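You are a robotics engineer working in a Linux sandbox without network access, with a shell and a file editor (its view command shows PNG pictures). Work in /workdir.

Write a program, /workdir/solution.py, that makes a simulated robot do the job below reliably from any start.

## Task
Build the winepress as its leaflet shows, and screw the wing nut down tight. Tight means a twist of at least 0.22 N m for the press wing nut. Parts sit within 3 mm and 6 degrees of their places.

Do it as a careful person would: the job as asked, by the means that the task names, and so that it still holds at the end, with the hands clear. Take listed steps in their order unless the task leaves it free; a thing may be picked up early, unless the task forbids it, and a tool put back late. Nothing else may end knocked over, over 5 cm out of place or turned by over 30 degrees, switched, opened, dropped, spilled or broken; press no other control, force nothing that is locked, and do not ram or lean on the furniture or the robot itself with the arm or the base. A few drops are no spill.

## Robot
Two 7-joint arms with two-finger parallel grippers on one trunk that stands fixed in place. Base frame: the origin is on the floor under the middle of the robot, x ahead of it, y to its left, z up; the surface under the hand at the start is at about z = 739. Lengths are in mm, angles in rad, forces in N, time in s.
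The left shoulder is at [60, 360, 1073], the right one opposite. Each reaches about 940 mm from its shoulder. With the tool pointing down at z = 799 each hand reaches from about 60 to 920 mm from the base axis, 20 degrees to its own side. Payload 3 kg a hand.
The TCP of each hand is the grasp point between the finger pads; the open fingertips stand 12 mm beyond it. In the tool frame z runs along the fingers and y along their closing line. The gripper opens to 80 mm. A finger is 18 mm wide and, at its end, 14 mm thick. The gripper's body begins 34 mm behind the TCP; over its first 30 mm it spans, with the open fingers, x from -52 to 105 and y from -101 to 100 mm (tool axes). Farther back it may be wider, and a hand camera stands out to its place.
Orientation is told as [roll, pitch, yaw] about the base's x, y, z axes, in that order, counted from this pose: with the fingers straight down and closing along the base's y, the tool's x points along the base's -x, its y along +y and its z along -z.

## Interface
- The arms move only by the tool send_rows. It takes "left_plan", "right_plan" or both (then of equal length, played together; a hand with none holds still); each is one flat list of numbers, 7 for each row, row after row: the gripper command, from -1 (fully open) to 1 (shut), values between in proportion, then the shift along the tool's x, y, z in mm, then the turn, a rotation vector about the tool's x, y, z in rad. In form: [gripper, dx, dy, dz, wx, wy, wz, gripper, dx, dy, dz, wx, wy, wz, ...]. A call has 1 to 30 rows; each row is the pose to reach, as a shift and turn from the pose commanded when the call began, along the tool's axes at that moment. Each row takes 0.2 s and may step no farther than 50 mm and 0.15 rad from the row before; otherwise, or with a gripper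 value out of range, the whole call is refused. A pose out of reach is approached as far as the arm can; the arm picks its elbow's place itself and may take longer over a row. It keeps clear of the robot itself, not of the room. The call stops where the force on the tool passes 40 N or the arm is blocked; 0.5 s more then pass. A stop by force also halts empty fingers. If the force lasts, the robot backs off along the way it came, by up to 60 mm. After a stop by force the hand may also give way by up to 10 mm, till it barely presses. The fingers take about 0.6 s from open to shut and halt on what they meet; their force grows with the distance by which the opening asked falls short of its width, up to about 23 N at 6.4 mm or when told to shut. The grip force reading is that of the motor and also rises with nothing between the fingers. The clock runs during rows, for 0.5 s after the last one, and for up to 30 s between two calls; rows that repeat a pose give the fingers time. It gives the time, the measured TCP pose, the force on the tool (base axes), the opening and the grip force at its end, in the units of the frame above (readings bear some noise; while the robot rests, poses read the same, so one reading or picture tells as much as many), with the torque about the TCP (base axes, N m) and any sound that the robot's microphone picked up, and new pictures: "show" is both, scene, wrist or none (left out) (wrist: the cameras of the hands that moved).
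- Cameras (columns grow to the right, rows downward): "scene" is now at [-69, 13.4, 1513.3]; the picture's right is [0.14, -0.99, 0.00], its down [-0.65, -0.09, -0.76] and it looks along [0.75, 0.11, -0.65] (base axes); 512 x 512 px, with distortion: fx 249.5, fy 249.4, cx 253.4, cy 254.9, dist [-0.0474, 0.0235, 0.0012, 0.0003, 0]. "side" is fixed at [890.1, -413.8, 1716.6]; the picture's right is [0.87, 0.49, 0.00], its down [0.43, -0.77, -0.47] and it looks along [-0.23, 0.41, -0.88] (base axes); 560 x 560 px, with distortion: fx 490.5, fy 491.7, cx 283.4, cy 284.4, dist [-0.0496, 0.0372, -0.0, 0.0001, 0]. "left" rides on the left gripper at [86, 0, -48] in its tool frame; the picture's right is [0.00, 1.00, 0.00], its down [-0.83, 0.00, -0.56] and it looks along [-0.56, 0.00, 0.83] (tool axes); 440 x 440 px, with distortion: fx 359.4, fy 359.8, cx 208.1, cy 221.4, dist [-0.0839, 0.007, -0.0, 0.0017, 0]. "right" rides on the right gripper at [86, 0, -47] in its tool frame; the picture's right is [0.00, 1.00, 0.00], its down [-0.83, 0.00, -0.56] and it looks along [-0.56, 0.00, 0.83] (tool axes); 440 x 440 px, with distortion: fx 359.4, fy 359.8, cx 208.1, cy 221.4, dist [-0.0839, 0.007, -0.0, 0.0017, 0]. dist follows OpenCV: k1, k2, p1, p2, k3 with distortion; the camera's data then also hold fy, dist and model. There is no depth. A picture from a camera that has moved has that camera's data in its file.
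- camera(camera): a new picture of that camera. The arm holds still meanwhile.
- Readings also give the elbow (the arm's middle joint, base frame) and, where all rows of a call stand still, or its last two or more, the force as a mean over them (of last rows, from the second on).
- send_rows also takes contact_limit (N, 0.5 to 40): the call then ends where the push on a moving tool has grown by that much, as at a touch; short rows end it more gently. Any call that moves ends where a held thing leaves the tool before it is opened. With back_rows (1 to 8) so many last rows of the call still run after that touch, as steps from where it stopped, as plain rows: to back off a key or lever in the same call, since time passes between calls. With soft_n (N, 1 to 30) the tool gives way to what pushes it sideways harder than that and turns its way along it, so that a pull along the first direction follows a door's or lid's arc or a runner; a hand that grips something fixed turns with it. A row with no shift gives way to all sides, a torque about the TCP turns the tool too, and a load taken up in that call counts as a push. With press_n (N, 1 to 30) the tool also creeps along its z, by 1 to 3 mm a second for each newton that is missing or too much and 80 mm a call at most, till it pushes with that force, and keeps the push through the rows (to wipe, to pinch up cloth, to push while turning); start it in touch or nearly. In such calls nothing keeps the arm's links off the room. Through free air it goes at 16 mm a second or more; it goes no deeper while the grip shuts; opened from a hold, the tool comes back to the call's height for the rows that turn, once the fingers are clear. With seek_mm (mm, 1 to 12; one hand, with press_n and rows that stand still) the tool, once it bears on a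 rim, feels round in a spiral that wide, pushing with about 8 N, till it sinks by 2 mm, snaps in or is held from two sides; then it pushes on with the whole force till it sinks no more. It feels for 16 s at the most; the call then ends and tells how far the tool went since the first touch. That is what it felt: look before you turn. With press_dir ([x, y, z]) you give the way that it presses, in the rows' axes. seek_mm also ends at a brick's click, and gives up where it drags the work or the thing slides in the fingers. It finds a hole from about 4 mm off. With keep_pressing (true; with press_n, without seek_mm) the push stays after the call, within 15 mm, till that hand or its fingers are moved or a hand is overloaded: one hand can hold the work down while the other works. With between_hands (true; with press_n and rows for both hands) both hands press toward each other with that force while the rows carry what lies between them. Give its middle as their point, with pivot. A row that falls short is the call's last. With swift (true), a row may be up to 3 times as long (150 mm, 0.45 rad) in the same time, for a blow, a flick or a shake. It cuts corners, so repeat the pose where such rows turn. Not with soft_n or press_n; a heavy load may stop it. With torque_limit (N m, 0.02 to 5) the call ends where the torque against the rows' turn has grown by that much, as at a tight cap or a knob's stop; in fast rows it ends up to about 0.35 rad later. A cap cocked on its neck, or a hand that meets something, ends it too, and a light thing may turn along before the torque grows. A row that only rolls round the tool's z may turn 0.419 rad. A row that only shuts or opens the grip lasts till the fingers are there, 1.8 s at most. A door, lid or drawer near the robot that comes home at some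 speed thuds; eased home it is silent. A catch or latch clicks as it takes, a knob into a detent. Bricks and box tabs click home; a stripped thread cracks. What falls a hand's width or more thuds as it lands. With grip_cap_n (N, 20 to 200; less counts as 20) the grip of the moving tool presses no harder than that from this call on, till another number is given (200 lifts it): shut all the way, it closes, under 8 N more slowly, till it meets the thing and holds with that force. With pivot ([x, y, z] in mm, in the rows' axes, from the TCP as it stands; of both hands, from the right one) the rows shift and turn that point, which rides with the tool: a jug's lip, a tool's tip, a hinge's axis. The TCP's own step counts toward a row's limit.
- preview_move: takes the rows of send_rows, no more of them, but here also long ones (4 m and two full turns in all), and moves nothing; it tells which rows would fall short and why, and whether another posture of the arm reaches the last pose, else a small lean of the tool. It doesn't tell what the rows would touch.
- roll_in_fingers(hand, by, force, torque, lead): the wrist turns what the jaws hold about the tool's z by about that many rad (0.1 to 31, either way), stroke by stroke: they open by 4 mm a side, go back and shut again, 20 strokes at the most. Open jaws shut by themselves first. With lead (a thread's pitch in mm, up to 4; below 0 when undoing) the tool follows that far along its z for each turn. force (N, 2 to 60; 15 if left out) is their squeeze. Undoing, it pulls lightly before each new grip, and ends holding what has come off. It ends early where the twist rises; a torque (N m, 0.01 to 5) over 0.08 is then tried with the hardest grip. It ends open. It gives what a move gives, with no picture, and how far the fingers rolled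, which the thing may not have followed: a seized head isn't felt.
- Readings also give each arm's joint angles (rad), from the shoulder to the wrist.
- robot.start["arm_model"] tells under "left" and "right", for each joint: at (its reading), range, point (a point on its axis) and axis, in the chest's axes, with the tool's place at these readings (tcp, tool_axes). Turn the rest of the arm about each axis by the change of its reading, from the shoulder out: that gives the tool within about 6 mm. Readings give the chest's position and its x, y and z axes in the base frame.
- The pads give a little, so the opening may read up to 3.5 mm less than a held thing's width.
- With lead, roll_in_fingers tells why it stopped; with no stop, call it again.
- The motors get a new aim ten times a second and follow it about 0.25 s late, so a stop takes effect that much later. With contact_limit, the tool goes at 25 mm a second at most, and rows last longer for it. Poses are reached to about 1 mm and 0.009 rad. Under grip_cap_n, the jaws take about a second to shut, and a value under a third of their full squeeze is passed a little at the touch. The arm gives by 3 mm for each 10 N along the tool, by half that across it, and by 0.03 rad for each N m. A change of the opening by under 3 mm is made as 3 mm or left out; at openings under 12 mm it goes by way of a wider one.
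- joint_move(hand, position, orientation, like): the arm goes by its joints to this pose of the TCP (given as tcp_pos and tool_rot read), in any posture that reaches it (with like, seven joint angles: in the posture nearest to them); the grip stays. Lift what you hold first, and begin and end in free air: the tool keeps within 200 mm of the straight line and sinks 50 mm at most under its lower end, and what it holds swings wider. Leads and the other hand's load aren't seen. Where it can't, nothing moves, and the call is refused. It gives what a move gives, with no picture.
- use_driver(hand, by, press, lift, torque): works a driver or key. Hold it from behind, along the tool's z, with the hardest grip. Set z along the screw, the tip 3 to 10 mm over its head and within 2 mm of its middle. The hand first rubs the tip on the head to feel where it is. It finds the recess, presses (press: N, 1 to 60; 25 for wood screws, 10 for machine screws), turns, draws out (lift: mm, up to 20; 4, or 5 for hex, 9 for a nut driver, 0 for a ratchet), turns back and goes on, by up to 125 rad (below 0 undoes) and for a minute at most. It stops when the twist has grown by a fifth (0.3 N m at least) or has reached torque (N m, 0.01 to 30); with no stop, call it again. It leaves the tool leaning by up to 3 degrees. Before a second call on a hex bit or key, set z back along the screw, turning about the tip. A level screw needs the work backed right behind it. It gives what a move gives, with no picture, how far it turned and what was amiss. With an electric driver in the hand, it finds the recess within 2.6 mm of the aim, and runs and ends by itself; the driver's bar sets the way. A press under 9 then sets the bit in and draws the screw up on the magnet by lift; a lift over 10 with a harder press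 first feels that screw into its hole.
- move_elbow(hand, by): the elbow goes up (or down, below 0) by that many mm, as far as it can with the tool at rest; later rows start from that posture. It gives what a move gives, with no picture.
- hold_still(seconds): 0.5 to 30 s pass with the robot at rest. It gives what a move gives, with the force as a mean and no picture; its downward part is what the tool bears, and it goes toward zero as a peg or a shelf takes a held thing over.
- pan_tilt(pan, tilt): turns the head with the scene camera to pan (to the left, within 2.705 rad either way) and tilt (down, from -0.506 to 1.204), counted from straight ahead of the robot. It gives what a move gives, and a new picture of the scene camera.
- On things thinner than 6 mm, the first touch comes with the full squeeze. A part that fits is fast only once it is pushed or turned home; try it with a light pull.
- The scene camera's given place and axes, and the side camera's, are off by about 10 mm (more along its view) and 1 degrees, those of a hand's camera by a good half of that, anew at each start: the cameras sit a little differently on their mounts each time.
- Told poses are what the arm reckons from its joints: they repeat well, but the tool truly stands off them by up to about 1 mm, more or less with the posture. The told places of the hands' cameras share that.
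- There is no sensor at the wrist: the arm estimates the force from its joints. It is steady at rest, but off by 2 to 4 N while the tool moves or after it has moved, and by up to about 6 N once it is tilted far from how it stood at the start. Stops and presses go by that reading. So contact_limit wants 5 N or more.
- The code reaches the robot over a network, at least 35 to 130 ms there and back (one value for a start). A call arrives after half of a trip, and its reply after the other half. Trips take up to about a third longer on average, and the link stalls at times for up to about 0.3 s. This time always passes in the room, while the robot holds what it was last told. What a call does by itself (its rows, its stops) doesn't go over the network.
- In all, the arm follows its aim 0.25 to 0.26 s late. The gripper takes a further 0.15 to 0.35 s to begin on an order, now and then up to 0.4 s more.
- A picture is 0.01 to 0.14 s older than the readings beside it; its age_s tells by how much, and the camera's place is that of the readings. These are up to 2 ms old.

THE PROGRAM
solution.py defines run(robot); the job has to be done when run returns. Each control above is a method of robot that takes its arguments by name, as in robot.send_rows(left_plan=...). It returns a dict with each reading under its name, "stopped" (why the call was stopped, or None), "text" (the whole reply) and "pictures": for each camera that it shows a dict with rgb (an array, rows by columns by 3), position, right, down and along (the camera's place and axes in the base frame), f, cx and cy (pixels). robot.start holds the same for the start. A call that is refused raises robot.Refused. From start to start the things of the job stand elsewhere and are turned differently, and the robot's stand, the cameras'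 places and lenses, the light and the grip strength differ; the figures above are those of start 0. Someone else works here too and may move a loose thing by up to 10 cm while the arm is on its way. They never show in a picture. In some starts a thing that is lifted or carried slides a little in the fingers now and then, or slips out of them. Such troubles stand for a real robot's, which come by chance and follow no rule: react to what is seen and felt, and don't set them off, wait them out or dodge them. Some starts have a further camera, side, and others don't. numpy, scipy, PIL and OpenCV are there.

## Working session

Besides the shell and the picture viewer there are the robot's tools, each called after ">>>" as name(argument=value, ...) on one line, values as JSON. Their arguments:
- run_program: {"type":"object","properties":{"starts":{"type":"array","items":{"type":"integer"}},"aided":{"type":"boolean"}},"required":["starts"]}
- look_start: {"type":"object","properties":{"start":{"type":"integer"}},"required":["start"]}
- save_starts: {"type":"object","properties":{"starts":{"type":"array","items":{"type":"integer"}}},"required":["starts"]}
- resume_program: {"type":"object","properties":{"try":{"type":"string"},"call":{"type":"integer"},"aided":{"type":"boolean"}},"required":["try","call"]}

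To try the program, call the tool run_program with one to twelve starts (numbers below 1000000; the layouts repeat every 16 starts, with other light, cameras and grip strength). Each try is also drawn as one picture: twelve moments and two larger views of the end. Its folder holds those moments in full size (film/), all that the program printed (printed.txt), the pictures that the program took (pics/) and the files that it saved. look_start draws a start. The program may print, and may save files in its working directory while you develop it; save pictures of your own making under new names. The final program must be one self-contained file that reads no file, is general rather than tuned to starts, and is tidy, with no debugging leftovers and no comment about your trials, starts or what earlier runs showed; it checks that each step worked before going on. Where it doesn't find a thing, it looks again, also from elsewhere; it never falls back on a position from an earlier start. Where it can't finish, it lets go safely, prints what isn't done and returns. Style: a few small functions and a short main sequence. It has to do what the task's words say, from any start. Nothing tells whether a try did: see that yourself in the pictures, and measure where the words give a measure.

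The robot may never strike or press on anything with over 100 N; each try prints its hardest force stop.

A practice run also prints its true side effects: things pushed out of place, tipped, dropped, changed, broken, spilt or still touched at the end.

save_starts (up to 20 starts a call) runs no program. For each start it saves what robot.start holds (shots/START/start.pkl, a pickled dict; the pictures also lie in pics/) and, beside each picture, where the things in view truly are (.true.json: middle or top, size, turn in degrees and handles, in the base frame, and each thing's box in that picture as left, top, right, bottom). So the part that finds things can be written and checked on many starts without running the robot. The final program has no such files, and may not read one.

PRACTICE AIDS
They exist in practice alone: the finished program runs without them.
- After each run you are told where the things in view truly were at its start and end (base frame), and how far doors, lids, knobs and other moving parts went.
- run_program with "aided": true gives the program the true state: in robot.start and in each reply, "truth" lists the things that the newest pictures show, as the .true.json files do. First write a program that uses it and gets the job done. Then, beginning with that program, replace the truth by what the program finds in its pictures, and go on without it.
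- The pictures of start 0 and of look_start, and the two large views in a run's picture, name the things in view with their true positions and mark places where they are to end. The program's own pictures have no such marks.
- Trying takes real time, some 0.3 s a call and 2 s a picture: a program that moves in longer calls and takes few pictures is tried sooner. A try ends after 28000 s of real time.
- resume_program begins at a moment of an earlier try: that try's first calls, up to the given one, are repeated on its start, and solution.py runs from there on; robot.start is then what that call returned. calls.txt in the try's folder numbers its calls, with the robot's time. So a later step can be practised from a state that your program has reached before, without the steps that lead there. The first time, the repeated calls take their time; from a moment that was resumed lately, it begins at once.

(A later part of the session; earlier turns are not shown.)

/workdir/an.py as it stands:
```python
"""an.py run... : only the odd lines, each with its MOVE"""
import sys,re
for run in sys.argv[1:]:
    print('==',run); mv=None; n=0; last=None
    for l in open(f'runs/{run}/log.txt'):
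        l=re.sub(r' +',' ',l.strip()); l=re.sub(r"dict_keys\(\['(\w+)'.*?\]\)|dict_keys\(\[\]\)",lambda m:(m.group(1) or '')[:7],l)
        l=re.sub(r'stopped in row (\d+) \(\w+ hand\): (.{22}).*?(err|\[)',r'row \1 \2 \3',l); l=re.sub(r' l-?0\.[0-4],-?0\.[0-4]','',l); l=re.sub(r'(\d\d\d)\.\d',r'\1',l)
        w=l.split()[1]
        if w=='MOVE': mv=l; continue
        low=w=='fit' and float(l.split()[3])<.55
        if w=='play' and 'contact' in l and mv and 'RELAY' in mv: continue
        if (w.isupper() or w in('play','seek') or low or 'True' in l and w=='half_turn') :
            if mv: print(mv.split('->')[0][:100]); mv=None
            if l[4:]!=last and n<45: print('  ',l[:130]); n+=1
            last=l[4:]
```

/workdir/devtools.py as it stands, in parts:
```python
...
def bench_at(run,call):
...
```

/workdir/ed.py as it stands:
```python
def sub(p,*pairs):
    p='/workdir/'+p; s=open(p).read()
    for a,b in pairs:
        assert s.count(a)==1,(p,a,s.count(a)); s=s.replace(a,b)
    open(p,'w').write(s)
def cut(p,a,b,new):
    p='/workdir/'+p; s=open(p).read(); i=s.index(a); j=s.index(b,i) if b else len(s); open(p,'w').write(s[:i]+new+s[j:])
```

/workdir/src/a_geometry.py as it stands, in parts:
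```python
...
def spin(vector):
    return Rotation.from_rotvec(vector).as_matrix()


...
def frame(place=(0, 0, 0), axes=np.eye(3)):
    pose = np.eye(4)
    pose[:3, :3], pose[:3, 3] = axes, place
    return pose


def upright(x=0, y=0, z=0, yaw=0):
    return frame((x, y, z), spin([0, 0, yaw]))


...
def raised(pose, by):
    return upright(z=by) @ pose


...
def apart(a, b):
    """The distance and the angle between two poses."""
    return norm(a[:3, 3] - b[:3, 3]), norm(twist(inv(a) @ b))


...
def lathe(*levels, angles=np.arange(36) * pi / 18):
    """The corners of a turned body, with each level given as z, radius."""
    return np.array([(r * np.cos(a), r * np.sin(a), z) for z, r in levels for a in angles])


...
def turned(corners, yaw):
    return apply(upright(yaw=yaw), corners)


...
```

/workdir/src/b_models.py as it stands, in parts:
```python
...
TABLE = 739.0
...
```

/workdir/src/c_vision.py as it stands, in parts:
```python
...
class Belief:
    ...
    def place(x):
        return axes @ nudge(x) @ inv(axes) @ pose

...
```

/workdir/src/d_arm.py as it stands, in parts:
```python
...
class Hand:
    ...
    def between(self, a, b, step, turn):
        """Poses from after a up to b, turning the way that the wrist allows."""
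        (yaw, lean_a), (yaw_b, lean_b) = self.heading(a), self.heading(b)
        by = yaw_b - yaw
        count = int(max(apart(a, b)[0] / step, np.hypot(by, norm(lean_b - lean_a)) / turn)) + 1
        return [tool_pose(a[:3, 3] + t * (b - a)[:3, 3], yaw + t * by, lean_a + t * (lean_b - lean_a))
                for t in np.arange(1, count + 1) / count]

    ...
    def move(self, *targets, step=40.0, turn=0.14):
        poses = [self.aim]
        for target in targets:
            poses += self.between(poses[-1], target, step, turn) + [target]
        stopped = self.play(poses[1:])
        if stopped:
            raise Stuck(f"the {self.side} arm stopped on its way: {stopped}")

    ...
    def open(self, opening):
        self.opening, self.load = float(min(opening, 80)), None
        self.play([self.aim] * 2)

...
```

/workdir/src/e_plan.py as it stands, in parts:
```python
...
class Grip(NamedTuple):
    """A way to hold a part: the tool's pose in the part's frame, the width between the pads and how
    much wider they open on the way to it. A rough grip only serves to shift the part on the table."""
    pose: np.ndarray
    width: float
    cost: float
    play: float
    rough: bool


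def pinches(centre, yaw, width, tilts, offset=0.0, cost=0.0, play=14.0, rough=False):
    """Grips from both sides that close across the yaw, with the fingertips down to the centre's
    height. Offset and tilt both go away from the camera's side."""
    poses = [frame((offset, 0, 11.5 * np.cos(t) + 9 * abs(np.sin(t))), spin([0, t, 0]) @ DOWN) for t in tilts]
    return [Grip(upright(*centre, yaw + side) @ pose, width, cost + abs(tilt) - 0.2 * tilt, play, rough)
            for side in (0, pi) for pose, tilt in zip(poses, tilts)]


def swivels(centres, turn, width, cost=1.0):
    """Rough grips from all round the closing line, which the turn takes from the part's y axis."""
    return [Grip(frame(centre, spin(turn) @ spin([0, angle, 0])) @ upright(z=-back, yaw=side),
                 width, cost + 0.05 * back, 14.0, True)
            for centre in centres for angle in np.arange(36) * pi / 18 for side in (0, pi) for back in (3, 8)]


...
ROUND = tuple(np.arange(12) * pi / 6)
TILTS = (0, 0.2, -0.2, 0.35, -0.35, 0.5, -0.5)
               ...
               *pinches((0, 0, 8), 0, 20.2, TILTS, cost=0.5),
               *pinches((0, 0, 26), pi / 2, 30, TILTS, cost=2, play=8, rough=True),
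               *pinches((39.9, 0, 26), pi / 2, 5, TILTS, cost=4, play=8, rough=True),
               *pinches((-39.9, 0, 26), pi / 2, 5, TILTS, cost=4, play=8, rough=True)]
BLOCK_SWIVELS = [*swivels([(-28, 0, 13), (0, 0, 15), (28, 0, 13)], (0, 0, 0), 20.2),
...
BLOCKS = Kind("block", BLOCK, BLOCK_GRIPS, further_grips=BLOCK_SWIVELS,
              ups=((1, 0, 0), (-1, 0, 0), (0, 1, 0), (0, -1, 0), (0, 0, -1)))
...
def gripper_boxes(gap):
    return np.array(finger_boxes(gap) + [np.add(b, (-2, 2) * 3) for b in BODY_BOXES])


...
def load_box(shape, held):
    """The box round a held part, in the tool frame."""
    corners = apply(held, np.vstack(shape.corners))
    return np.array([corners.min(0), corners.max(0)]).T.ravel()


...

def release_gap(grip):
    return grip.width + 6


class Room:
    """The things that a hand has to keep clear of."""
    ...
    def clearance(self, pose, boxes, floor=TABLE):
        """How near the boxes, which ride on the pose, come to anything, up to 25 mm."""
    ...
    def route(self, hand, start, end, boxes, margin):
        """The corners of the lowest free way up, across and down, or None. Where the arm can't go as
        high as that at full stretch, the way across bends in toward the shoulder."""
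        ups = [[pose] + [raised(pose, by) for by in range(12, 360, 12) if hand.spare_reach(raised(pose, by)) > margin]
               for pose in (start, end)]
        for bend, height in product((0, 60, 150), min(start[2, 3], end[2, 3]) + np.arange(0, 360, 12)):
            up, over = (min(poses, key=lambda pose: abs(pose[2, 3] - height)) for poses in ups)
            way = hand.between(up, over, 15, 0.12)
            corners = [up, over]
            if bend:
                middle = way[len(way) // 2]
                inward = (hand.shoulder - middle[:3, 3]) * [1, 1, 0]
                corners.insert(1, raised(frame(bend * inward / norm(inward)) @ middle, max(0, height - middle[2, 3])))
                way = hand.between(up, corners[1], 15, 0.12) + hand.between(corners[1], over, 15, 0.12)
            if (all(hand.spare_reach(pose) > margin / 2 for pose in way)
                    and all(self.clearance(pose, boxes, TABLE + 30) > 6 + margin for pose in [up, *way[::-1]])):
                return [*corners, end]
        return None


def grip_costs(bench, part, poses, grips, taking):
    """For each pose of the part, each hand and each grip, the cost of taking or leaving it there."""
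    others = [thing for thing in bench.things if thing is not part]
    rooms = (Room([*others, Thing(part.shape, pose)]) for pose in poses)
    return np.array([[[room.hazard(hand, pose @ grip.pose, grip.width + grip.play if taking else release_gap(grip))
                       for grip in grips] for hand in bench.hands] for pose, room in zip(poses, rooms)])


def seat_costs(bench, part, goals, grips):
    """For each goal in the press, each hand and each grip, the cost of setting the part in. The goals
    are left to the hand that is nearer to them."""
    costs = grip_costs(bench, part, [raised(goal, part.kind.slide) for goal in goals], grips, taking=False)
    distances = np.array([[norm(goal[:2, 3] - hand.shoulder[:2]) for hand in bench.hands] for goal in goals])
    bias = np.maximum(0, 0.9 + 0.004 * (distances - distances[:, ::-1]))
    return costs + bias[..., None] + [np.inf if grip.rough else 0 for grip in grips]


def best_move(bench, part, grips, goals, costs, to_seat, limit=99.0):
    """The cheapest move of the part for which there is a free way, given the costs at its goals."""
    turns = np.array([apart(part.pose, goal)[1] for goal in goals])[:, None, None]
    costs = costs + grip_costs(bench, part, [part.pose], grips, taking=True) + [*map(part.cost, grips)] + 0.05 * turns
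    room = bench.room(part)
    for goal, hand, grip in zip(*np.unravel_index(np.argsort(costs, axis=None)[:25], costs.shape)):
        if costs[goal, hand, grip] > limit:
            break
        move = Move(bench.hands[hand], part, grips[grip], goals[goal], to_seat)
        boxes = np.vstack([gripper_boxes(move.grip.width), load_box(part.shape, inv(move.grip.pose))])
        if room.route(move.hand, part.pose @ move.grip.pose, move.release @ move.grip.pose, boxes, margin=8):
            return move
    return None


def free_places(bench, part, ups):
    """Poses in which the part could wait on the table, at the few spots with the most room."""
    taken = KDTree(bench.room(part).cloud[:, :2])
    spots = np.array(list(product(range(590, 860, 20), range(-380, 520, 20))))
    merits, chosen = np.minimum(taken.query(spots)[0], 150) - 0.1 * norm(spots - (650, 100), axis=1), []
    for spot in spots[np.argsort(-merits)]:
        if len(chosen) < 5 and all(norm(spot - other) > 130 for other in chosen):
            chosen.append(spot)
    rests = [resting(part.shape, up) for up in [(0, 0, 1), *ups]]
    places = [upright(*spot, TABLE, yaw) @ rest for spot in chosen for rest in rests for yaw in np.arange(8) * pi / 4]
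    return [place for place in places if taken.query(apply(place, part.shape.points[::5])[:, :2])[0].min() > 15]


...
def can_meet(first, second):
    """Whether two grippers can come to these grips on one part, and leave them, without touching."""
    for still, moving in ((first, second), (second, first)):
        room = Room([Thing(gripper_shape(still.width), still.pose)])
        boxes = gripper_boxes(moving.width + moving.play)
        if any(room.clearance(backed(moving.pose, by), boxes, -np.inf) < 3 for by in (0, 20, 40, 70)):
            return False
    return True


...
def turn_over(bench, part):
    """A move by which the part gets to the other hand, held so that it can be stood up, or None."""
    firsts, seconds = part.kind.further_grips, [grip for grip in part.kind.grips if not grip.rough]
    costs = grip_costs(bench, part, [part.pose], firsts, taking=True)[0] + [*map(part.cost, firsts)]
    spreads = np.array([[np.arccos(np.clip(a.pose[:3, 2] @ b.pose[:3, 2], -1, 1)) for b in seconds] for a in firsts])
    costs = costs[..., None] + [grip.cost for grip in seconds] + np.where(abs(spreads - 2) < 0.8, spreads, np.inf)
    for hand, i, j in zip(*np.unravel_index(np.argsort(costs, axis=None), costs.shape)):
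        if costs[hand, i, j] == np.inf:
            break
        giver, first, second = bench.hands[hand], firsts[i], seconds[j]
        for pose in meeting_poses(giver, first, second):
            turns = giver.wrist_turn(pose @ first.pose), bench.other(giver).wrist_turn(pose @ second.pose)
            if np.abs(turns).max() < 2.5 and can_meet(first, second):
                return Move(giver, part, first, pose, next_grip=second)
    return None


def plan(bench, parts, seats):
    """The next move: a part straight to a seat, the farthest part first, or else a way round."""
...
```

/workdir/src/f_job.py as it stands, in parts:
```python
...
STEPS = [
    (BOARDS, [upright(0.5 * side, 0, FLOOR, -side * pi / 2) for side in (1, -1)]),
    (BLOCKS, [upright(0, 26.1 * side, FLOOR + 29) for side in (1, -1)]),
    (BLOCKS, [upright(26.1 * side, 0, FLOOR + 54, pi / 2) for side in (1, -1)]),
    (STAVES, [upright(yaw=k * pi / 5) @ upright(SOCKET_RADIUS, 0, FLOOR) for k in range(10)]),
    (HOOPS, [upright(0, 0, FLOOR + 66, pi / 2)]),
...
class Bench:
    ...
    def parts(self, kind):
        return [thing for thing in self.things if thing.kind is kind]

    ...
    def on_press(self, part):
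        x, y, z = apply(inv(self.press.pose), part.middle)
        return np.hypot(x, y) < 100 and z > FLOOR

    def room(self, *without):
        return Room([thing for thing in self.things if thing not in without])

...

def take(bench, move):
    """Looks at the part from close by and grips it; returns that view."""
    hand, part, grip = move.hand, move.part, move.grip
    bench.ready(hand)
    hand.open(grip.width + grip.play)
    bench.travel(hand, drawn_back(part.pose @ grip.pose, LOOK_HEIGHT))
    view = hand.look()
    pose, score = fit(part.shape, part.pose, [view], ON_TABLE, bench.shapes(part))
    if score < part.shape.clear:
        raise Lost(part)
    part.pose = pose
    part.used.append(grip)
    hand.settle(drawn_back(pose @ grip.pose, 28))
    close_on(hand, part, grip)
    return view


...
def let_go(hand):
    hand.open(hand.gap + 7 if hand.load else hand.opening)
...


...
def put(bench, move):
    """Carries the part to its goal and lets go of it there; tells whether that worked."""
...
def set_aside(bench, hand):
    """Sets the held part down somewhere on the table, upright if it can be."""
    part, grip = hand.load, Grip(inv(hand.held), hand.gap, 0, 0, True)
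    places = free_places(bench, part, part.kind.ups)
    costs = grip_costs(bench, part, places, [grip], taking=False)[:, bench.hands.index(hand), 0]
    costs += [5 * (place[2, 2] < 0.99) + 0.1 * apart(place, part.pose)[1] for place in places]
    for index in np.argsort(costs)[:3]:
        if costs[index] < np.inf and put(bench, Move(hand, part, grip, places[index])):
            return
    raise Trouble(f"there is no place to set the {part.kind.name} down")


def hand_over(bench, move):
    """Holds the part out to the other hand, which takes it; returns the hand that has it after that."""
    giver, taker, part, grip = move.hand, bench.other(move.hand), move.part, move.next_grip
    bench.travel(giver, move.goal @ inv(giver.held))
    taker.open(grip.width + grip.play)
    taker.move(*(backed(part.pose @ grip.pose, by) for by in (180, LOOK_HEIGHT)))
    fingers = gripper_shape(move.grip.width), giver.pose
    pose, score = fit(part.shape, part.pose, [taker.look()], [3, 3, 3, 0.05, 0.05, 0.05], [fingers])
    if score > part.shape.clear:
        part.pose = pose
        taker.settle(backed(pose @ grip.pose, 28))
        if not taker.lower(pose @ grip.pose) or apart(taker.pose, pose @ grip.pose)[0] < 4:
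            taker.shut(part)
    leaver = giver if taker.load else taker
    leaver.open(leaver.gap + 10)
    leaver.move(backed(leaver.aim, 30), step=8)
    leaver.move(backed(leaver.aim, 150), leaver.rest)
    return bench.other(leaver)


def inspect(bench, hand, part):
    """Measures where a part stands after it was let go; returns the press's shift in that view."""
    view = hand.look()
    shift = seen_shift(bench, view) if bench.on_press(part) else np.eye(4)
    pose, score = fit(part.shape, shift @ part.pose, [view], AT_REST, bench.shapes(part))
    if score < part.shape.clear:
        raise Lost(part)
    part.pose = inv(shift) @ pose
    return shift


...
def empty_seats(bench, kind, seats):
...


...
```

```bash
cd /workdir && python - <<'E'
from ed import sub
sub('src/e_plan.py',
("""    \"\"\"A way to hold a part: the tool's pose in the part's frame, the width between the pads and how
    much wider they open on the way to it. A rough grip only serves to shift the part on the table.\"\"\"
    pose: np.ndarray
    width: float
    cost: float
    play: float
    rough: bool


def pinches(centre, yaw, width, tilts, offset=0.0, cost=0.0, play=14.0, rough=False):""",
"""    \"\"\"A way to hold a part: the tool's pose in the part's frame and the width between the pads. It
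    serves to "fit" the part in, only to "carry" it about, or only to "drag" it over the table.\"\"\"
    pose: np.ndarray
    width: float
    cost: float = 0.0
    use: str = "carry"

    @property
    def opening(self):
        \"\"\"How wide the fingers are on their way to the part.\"\"\"
        return self.width + (8 if self.use == "drag" else 14)


def pinches(centre, yaw, width, tilts, offset=0.0, cost=0.0, use="fit"):"""),
("cost + abs(tilt) - 0.2 * tilt, play, rough)","cost + abs(tilt) - 0.2 * tilt, use)"),
("""    \"\"\"Rough grips from all round the closing line, which the turn takes from the part's y axis.\"\"\"
    return [Grip(frame(centre, spin(turn) @ spin([0, angle, 0])) @ upright(z=-back, yaw=side),
                 width, cost + 0.05 * back, 14.0, True)
""","""    \"\"\"Grips from all round the closing line, which the turn takes from the part's y axis.\"\"\"
    return [Grip(frame(centre, spin(turn) @ spin([0, angle, 0])) @ upright(z=-back, yaw=side), width, 1 + back / 20)
"""),
("def swivels(centres, turn, width, cost=1.0):","def swivels(centres, turn, width):"),
("30, TILTS, cost=2, play=8, rough=True)",'30, TILTS, cost=2, use="drag")'),
("*pinches((39.9, 0, 26), pi / 2, 5, TILTS, cost=4, play=8, rough=True)",'*pinches((39.9, 0, 26), pi / 2, 5, TILTS, cost=4, use="drag")'),
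("*pinches((-39.9, 0, 26), pi / 2, 5, TILTS, cost=4, play=8, rough=True)",'*pinches((-39.9, 0, 26), pi / 2, 5, TILTS, cost=4, use="drag")'),
("grip.width + grip.play if taking else release_gap(grip))","grip.opening if taking else grip.width + 6)"),
("""def release_gap(grip):
    return grip.width + 6


""",""),
("[np.inf if grip.rough else 0 for grip in grips]",'[0 if grip.use == "fit" else np.inf for grip in grips]'),
("gripper_boxes(moving.width + moving.play)","gripper_boxes(moving.opening)"),
("if not grip.rough]",'if grip.use == "fit"]'),
("""                return [*corners, end]
        return None
""","""                return [*corners, end]
        return None

    def allows(self, move):
        \"\"\"Whether there is a free way for the move: through the air, or straight over the table.\"\"\"
        hand, part, grip = move.hand, move.part, move.grip
        start, end, boxes = part.pose @ grip.pose, move.release @ grip.pose, gripper_boxes(grip.width)
        if grip.use != "drag":
            return self.route(hand, start, end, np.vstack([boxes, load_box(part.shape, inv(grip.pose))]), margin=8)
        outline = part.shape.bounds.T.reshape(1, 6)
        gaps = [min(self.clearance(pose, boxes), self.clearance(pose @ inv(grip.pose), outline, -np.inf))
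                for pose in [start, *hand.between(start, end, 8, 1)]]
        return min(gaps[2:]) > 0.8 * min(gaps[0], 5)
"""),
("""    turns = np.array([apart(part.pose, goal)[1] for goal in goals])[:, None, None]
    costs = costs + grip_costs(bench, part, [part.pose], grips, taking=True) + [*map(part.cost, grips)] + 0.05 * turns
""","""    turns = np.array([apart(part.pose, goal)[1] for goal in goals])[:, None, None]
    costs = costs + grip_costs(bench, part, [part.pose], grips, taking=True) + [*map(part.cost, grips)]
    costs += turns * [1e5 if grip.use == "drag" else 0.05 for grip in grips]
"""),
("""        boxes = np.vstack([gripper_boxes(move.grip.width), load_box(part.shape, inv(move.grip.pose))])
        if room.route(move.hand, part.pose @ move.grip.pose, move.release @ move.grip.pose, boxes, margin=8):
""","""        if room.allows(move):
"""),
("""    \"\"\"Poses in which the part could wait on the table, at the few spots with the most room.\"\"\"""",
"""    \"\"\"Poses in which the part could wait on the table: at the few spots with the most room, and
    a short way from where it stands.\"\"\""""),
("""    return [place for place in places if taken""","""    if abs(part.pose[2, 3] - TABLE) < 3 and not part.fallen:
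        shifts = turned([(90, 0, 0)], 0) if False else None
    return [place for place in places if taken"""),
("""        shifts = turned([(90, 0, 0)], 0) if False else None
""","""        nearby = (frame(shift) @ part.pose for shift in lathe((0, 80), (0, 140), angles=ROUND))
        places += [place for place in nearby if norm(spots - place[:2, 3], axis=1).min() < 15]
"""))
sub('src/f_job.py',
("    hand.open(grip.width + grip.play)\n    bench.travel","    hand.open(grip.opening)\n    bench.travel"),
("taker.open(grip.width + grip.play)","taker.open(grip.opening)"),
("        hand.open(grip.width + grip.play)\n","        hand.open(grip.opening)\n"),
("Grip(inv(hand.held), hand.gap, 0, 0, True)","Grip(inv(hand.held), hand.gap)"),
("""    take(bench, move)
    move.hand.move(raised(move.hand.aim, 20), step=7)
    hand = hand_over(bench, move) if move.next_grip else move.hand
    if move.next_grip or not put(bench, move):
        set_aside(bench, hand)
    inspect(bench, hand, move.part)
""","""    take(bench, move)
    hand = drag(move) if move.grip.use == "drag" else carry(bench, move)
    inspect(bench, hand, move.part)
"""),
("""def inspect(bench, hand, part):""","""def drag(move):
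    \"\"\"Draws the held part over the table to its goal; returns the hand.\"\"\"
    x, y, _ = (move.goal - move.part.pose)[:3, 3]
    move.hand.move(upright(x, y) @ move.hand.aim, step=8)
    let_go(move.hand)
    return move.hand


def carry(bench, move):
    \"\"\"Lifts the held part and sets it down, at its goal if that works; returns the hand that did so.\"\"\"
    move.hand.move(raised(move.hand.aim, 20), step=7)
    hand = hand_over(bench, move) if move.next_grip else move.hand
    if move.next_grip or not put(bench, move):
        set_aside(bench, hand)
    return hand


def inspect(bench, hand, part):"""))
E
grep -n "rough\b\|\.play\b[^(]" src/*.py t*.py dev_tail.py | grep -v "^src/d_arm" | head; cat > t11.py <<'E'
from devtools import *
for run,c in (('027_start34',246),('027_start42',224),('027_start44',269),('024_start27',292),('024_start27',154),('024_start21',260),('024_start24',157),('026_start38',276)):
    b=bench_at(run,c); t=time.time(); out=[]
    step=STEPS[1] if empty_seats(b,*STEPS[1]) else STEPS[2]
    for k in range(4):
        loose=[p for p in b.parts(BLOCKS) if not b.on_press(p)]; m=plan(b,loose,empty_seats(b,*step))
        if not m: out.append('FAIL'); break
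        out.append(f'{m.hand.side[0]} {m.grip.use} w{m.grip.width} t{np.arcsin(m.grip.pose[2,0]):.2f} {m.part.pose[:2,3].round()}->{m.goal[:2,3].round()}'); m.part.pose=m.goal
        if m.to_seat: break
    print(run,c,*out,round(time.time()-t),flush=True)
E
python t11.py; python an.py 027_start46 027_start37 027_start54 027_start40 | grep -vE "UNWIND|half_turn|torque_|EMPTY_HANDS None" | cut -c1-140; grep -h "check\|CHECK" runs/027*/log.txt | cut -c1-250
```

```text
src/e_plan.py:212:        """Whether there is a free way for the move: through the air, or straight over the table."""
dev_tail.py:26:Hand.play=play
027_start34 246 r drag w30 t0.50 [ 831. -168.]->[ 710. -238.] l fit w20.2 t0.55 [ 710. -238.]->[746. 100.] 15
027_start42 224 r drag w30 t0.50 [ 816. -179.]->[ 776. -248.] r fit w20.2 t0.40 [ 776. -248.]->[747. 100.] 15
027_start44 269 r drag w30 t0.50 [ 794. -169.]->[ 673. -239.] l fit w20.2 t0.55 [ 673. -239.]->[746. 100.] 15
024_start27 292 r drag w5 t0.50 [ 856. -178.]->[ 856. -318.] r fit w20.2 t0.40 [ 856. -318.]->[747. 100.] 13
024_start27 154 r drag w30 t0.50 [ 767. -325.]->[ 687. -325.] r fit w20.2 t0.30 [ 792. -286.]->[721.  74.] 16
024_start21 260 r drag w30 t0.50 [ 783. -201.]->[ 643. -201.] l fit w20.2 t0.30 [ 643. -201.]->[694. 100.] 18
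024_start24 157 r drag w30 t0.50 [ 803. -233.]->[ 663. -233.] r fit w20.2 t0.30 [ 819. -275.]->[720. 125.] 16
026_start38 276 r drag w30 t0.50 [ 829. -160.]->[ 707. -230.] l fit w20.2 t0.55 [ 707. -230.]->[746. 101.] 14
== 027_start46
540 MOVE stave left w10 tilt 0.00 [670 -86.6 749 y-169] 
878 MOVE wing nut right w30 tilt 0.20 [593 -321 739 y17] 
== 027_start37
917 MOVE wing nut right w30 tilt 0.20 [665 -334 739 y-25] 
== 027_start54
50 MOVE board left w20.1 tilt 0.30 [639 -216 739 y-88] 
   56 fit BOARD 0.02 (2.7 -4.2 -0.0) (0.0 0.0 0.7)
   83 HUNT board 4 0.77 [665 -290 738 y-85 l-0.1,0.5] 15
   83 RELOCATED (695 -288 755) [([696, -286, 756], -85.0, 0)] [([696, -286, 756], -85.0, 0)]
122 MOVE board left w20.1 tilt 0.55 [562 -232 739 y-84] 
   145 HELD 0.77 (-4.4 0.4 3.4) (0.1 -6.1 -0.2)
576 MOVE stave left w10 tilt 0.00 [746 273 749 y175] 
   594 SLIPPED row 5 the held thing left th [745 274 950 y-42 l167,64.2] 0.0
   618 HUNT stave 4 0.91 [719 280 780 y66 l-106,37.7] 24
   618 RELOCATED (734 322 761) [([734, 322, 761], 84.0, 113)] []
1047 MOVE wing nut right w30 tilt 0.20 [666 -370 739 y170] 
== 027_start40
50 MOVE board right w20.1 tilt 0.40 [653 -216 739 y-90] 
   61 SLIPPED None [679 -242 773 y-90 l-157,-0.3] 0.0
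   85 HUNT board 4 0.87 [696 -265 738 y-86] 15
   85 RELOCATED (725 -263 755) [] [([727, -262, 756], -87.0, 0)]
937 MOVE wing nut right w30 tilt 0.20 [652 -324 739 y148] 
   976 play right contact row 5 the force on the tool  err (0.3 -0.3 1.4) F (0.6 -0.6 -0.3) z 927
 410    checked BO0.80/0.5 BO0.73/0.5 BL0.75/0.1 BL0.80/0.7 BL0.80/0.4 BL0.72/0.3
 817    checked ST0.82/2.2 ST0.75/1.7 ST0.67/2.4 ST0.73/2.5 ST0.73/1.2 ST0.63/1.8 ST0.64/1.3 ST0.80/1.1 ST0.76/1.0 ST0.66/1.7 BL0.78/0.2 BL0.72/0.6 BL0.82/0.3 BL0.72/0.1
 917    checked ST0.72/2.5 ST0.71/1.4 ST0.69/2.2 ST0.75/2.5 ST0.70/1.4 ST0.69/1.7 ST0.65/1.3 ST0.75/0.7 ST0.70/0.8 ST0.63/1.8 HO0.46/0.8 BL0.76/0.1 BL0.69/0.4 BL0.78/0.2 PL0.69/0.7
1179    checked ST0.70/2.3 ST0.67/1.3 ST0.67/2.3 ST0.71/2.3 ST0.68/1.4 ST0.63/1.8 ST0.58/1.0 ST0.80/0.8 ST0.64/0.7 ST0.61/1.6 HO0.46/0.8 BL0.69/0.6 BL0.66/0.3 BL0.77/0.2 PL0.59/1.0 NU0.42/2.2
 431    checked BO0.81/1.0 BO0.87/0.8 BL0.84/0.3 BL0.85/0.6 BL0.82/0.2 BL0.77/0.4
 842    checked ST0.85/1.9 ST0.85/0.4 ST0.84/0.9 ST0.88/1.1 ST0.84/0.5 ST0.88/0.9 ST0.86/1.3 ST0.85/0.9 ST0.84/0.6 ST0.85/1.8 BL0.80/0.4 BL0.72/0.6 BL0.83/0.3 BL0.83/0.4
 937    checked ST0.83/1.9 ST0.85/0.4 ST0.83/0.9 ST0.83/1.0 ST0.84/0.7 ST0.77/0.8 ST0.83/1.2 ST0.83/0.9 ST0.84/0.5 ST0.84/2.0 HO0.58/0.7 BL0.76/0.4 BL0.79/0.2 BL0.75/0.4 PL0.79/0.3
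1211    checked ST0.83/1.9 ST0.81/0.3 ST0.82/0.8 ST0.82/1.0 ST0.75/0.6 ST0.79/0.8 ST0.83/1.3 ST0.77/0.8 ST0.85/0.5 ST0.80/2.1 HO0.56/0.6 BL0.85/0.8 BL0.77/0.4 BL0.77/0.8 PL0.66/0.6 NU0.46/1.6
 375    checked BO0.75/0.8 BO0.76/1.1 BL0.86/0.4 BL0.82/0.2 BL0.84/0.2 BL0.81/0.5
 783    checked ST0.89/1.3 ST0.82/0.5 ST0.87/0.5 ST0.87/1.0 ST0.84/1.1 ST0.86/2.0 ST0.84/1.6 ST0.82/1.1 ST0.87/1.5 ST0.89/1.0 BL0.74/0.3 BL0.81/0.2 BL0.78/0.2 BL0.85/0.5
 878    checked ST0.86/1.2 ST0.83/0.5 ST0.81/0.5 ST0.88/1.0 ST0.80/1.2 ST0.80/1.9 ST0.87/1.5 ST0.86/1.2 ST0.88/1.5 ST0.85/0.9 HO0.50/1.8 BL0.75/0.4 BL0.80/0.2 BL0.77/0.4 PL0.83/0.1
1136    checked ST0.85/1.1 ST0.81/0.5 ST0.77/0.3 ST0.88/1.0 ST0.74/1.1 ST0.81/1.8 ST0.83/1.4 ST0.85/1.0 ST0.84/1.4 ST0.84/0.9 HO0.53/0.5 BL0.76/0.4 BL0.73/0.5 BL0.78/0.5 PL0.70/0.4 NU0.55/1.1
 377    checked BO0.80/1.5 BO0.81/0.5 BL0.78/0.7 BL0.79/0.6 BL0.86/0.8 BL0.78/0.4
 929    checked ST0.88/0.6 ST0.84/0.9 ST0.88/1.1 ST0.84/0.8 ST0.87/0.8 ST0.85/3.4 ST0.90/2.5 ST0.85/1.6 ST0.88/1.4 ST0.89/1.3 BL0.81/0.8 BL0.80/0.5 BL0.76/1.1 BL0.83/0.4
1047    checked ST0.87/0.6 ST0.83/0.9 ST0.76/1.0 ST0.81/0.7 ST0.87/0.7 ST0.88/3.3 ST0.87/2.4 ST0.88/1.8 ST0.87/1.3 ST0.87/1.3 HO0.59/0.7 BL0.83/0.4 BL0.76/0.8 BL0.81/0.4 PL0.82/0.4
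1295    checked ST0.88/0.6 ST0.78/0.8 ST0.82/1.2 ST0.82/0.6 ST0.83/0.7 ST0.88/3.3 ST0.88/2.4 ST0.83/1.9 ST0.83/1.3 ST0.82/1.6 HO0.59/0.8 BL0.81/0.3 BL0.75/1.2 BL0.75/0.2 PL0.67/0.6 NU0.45/0.7
```

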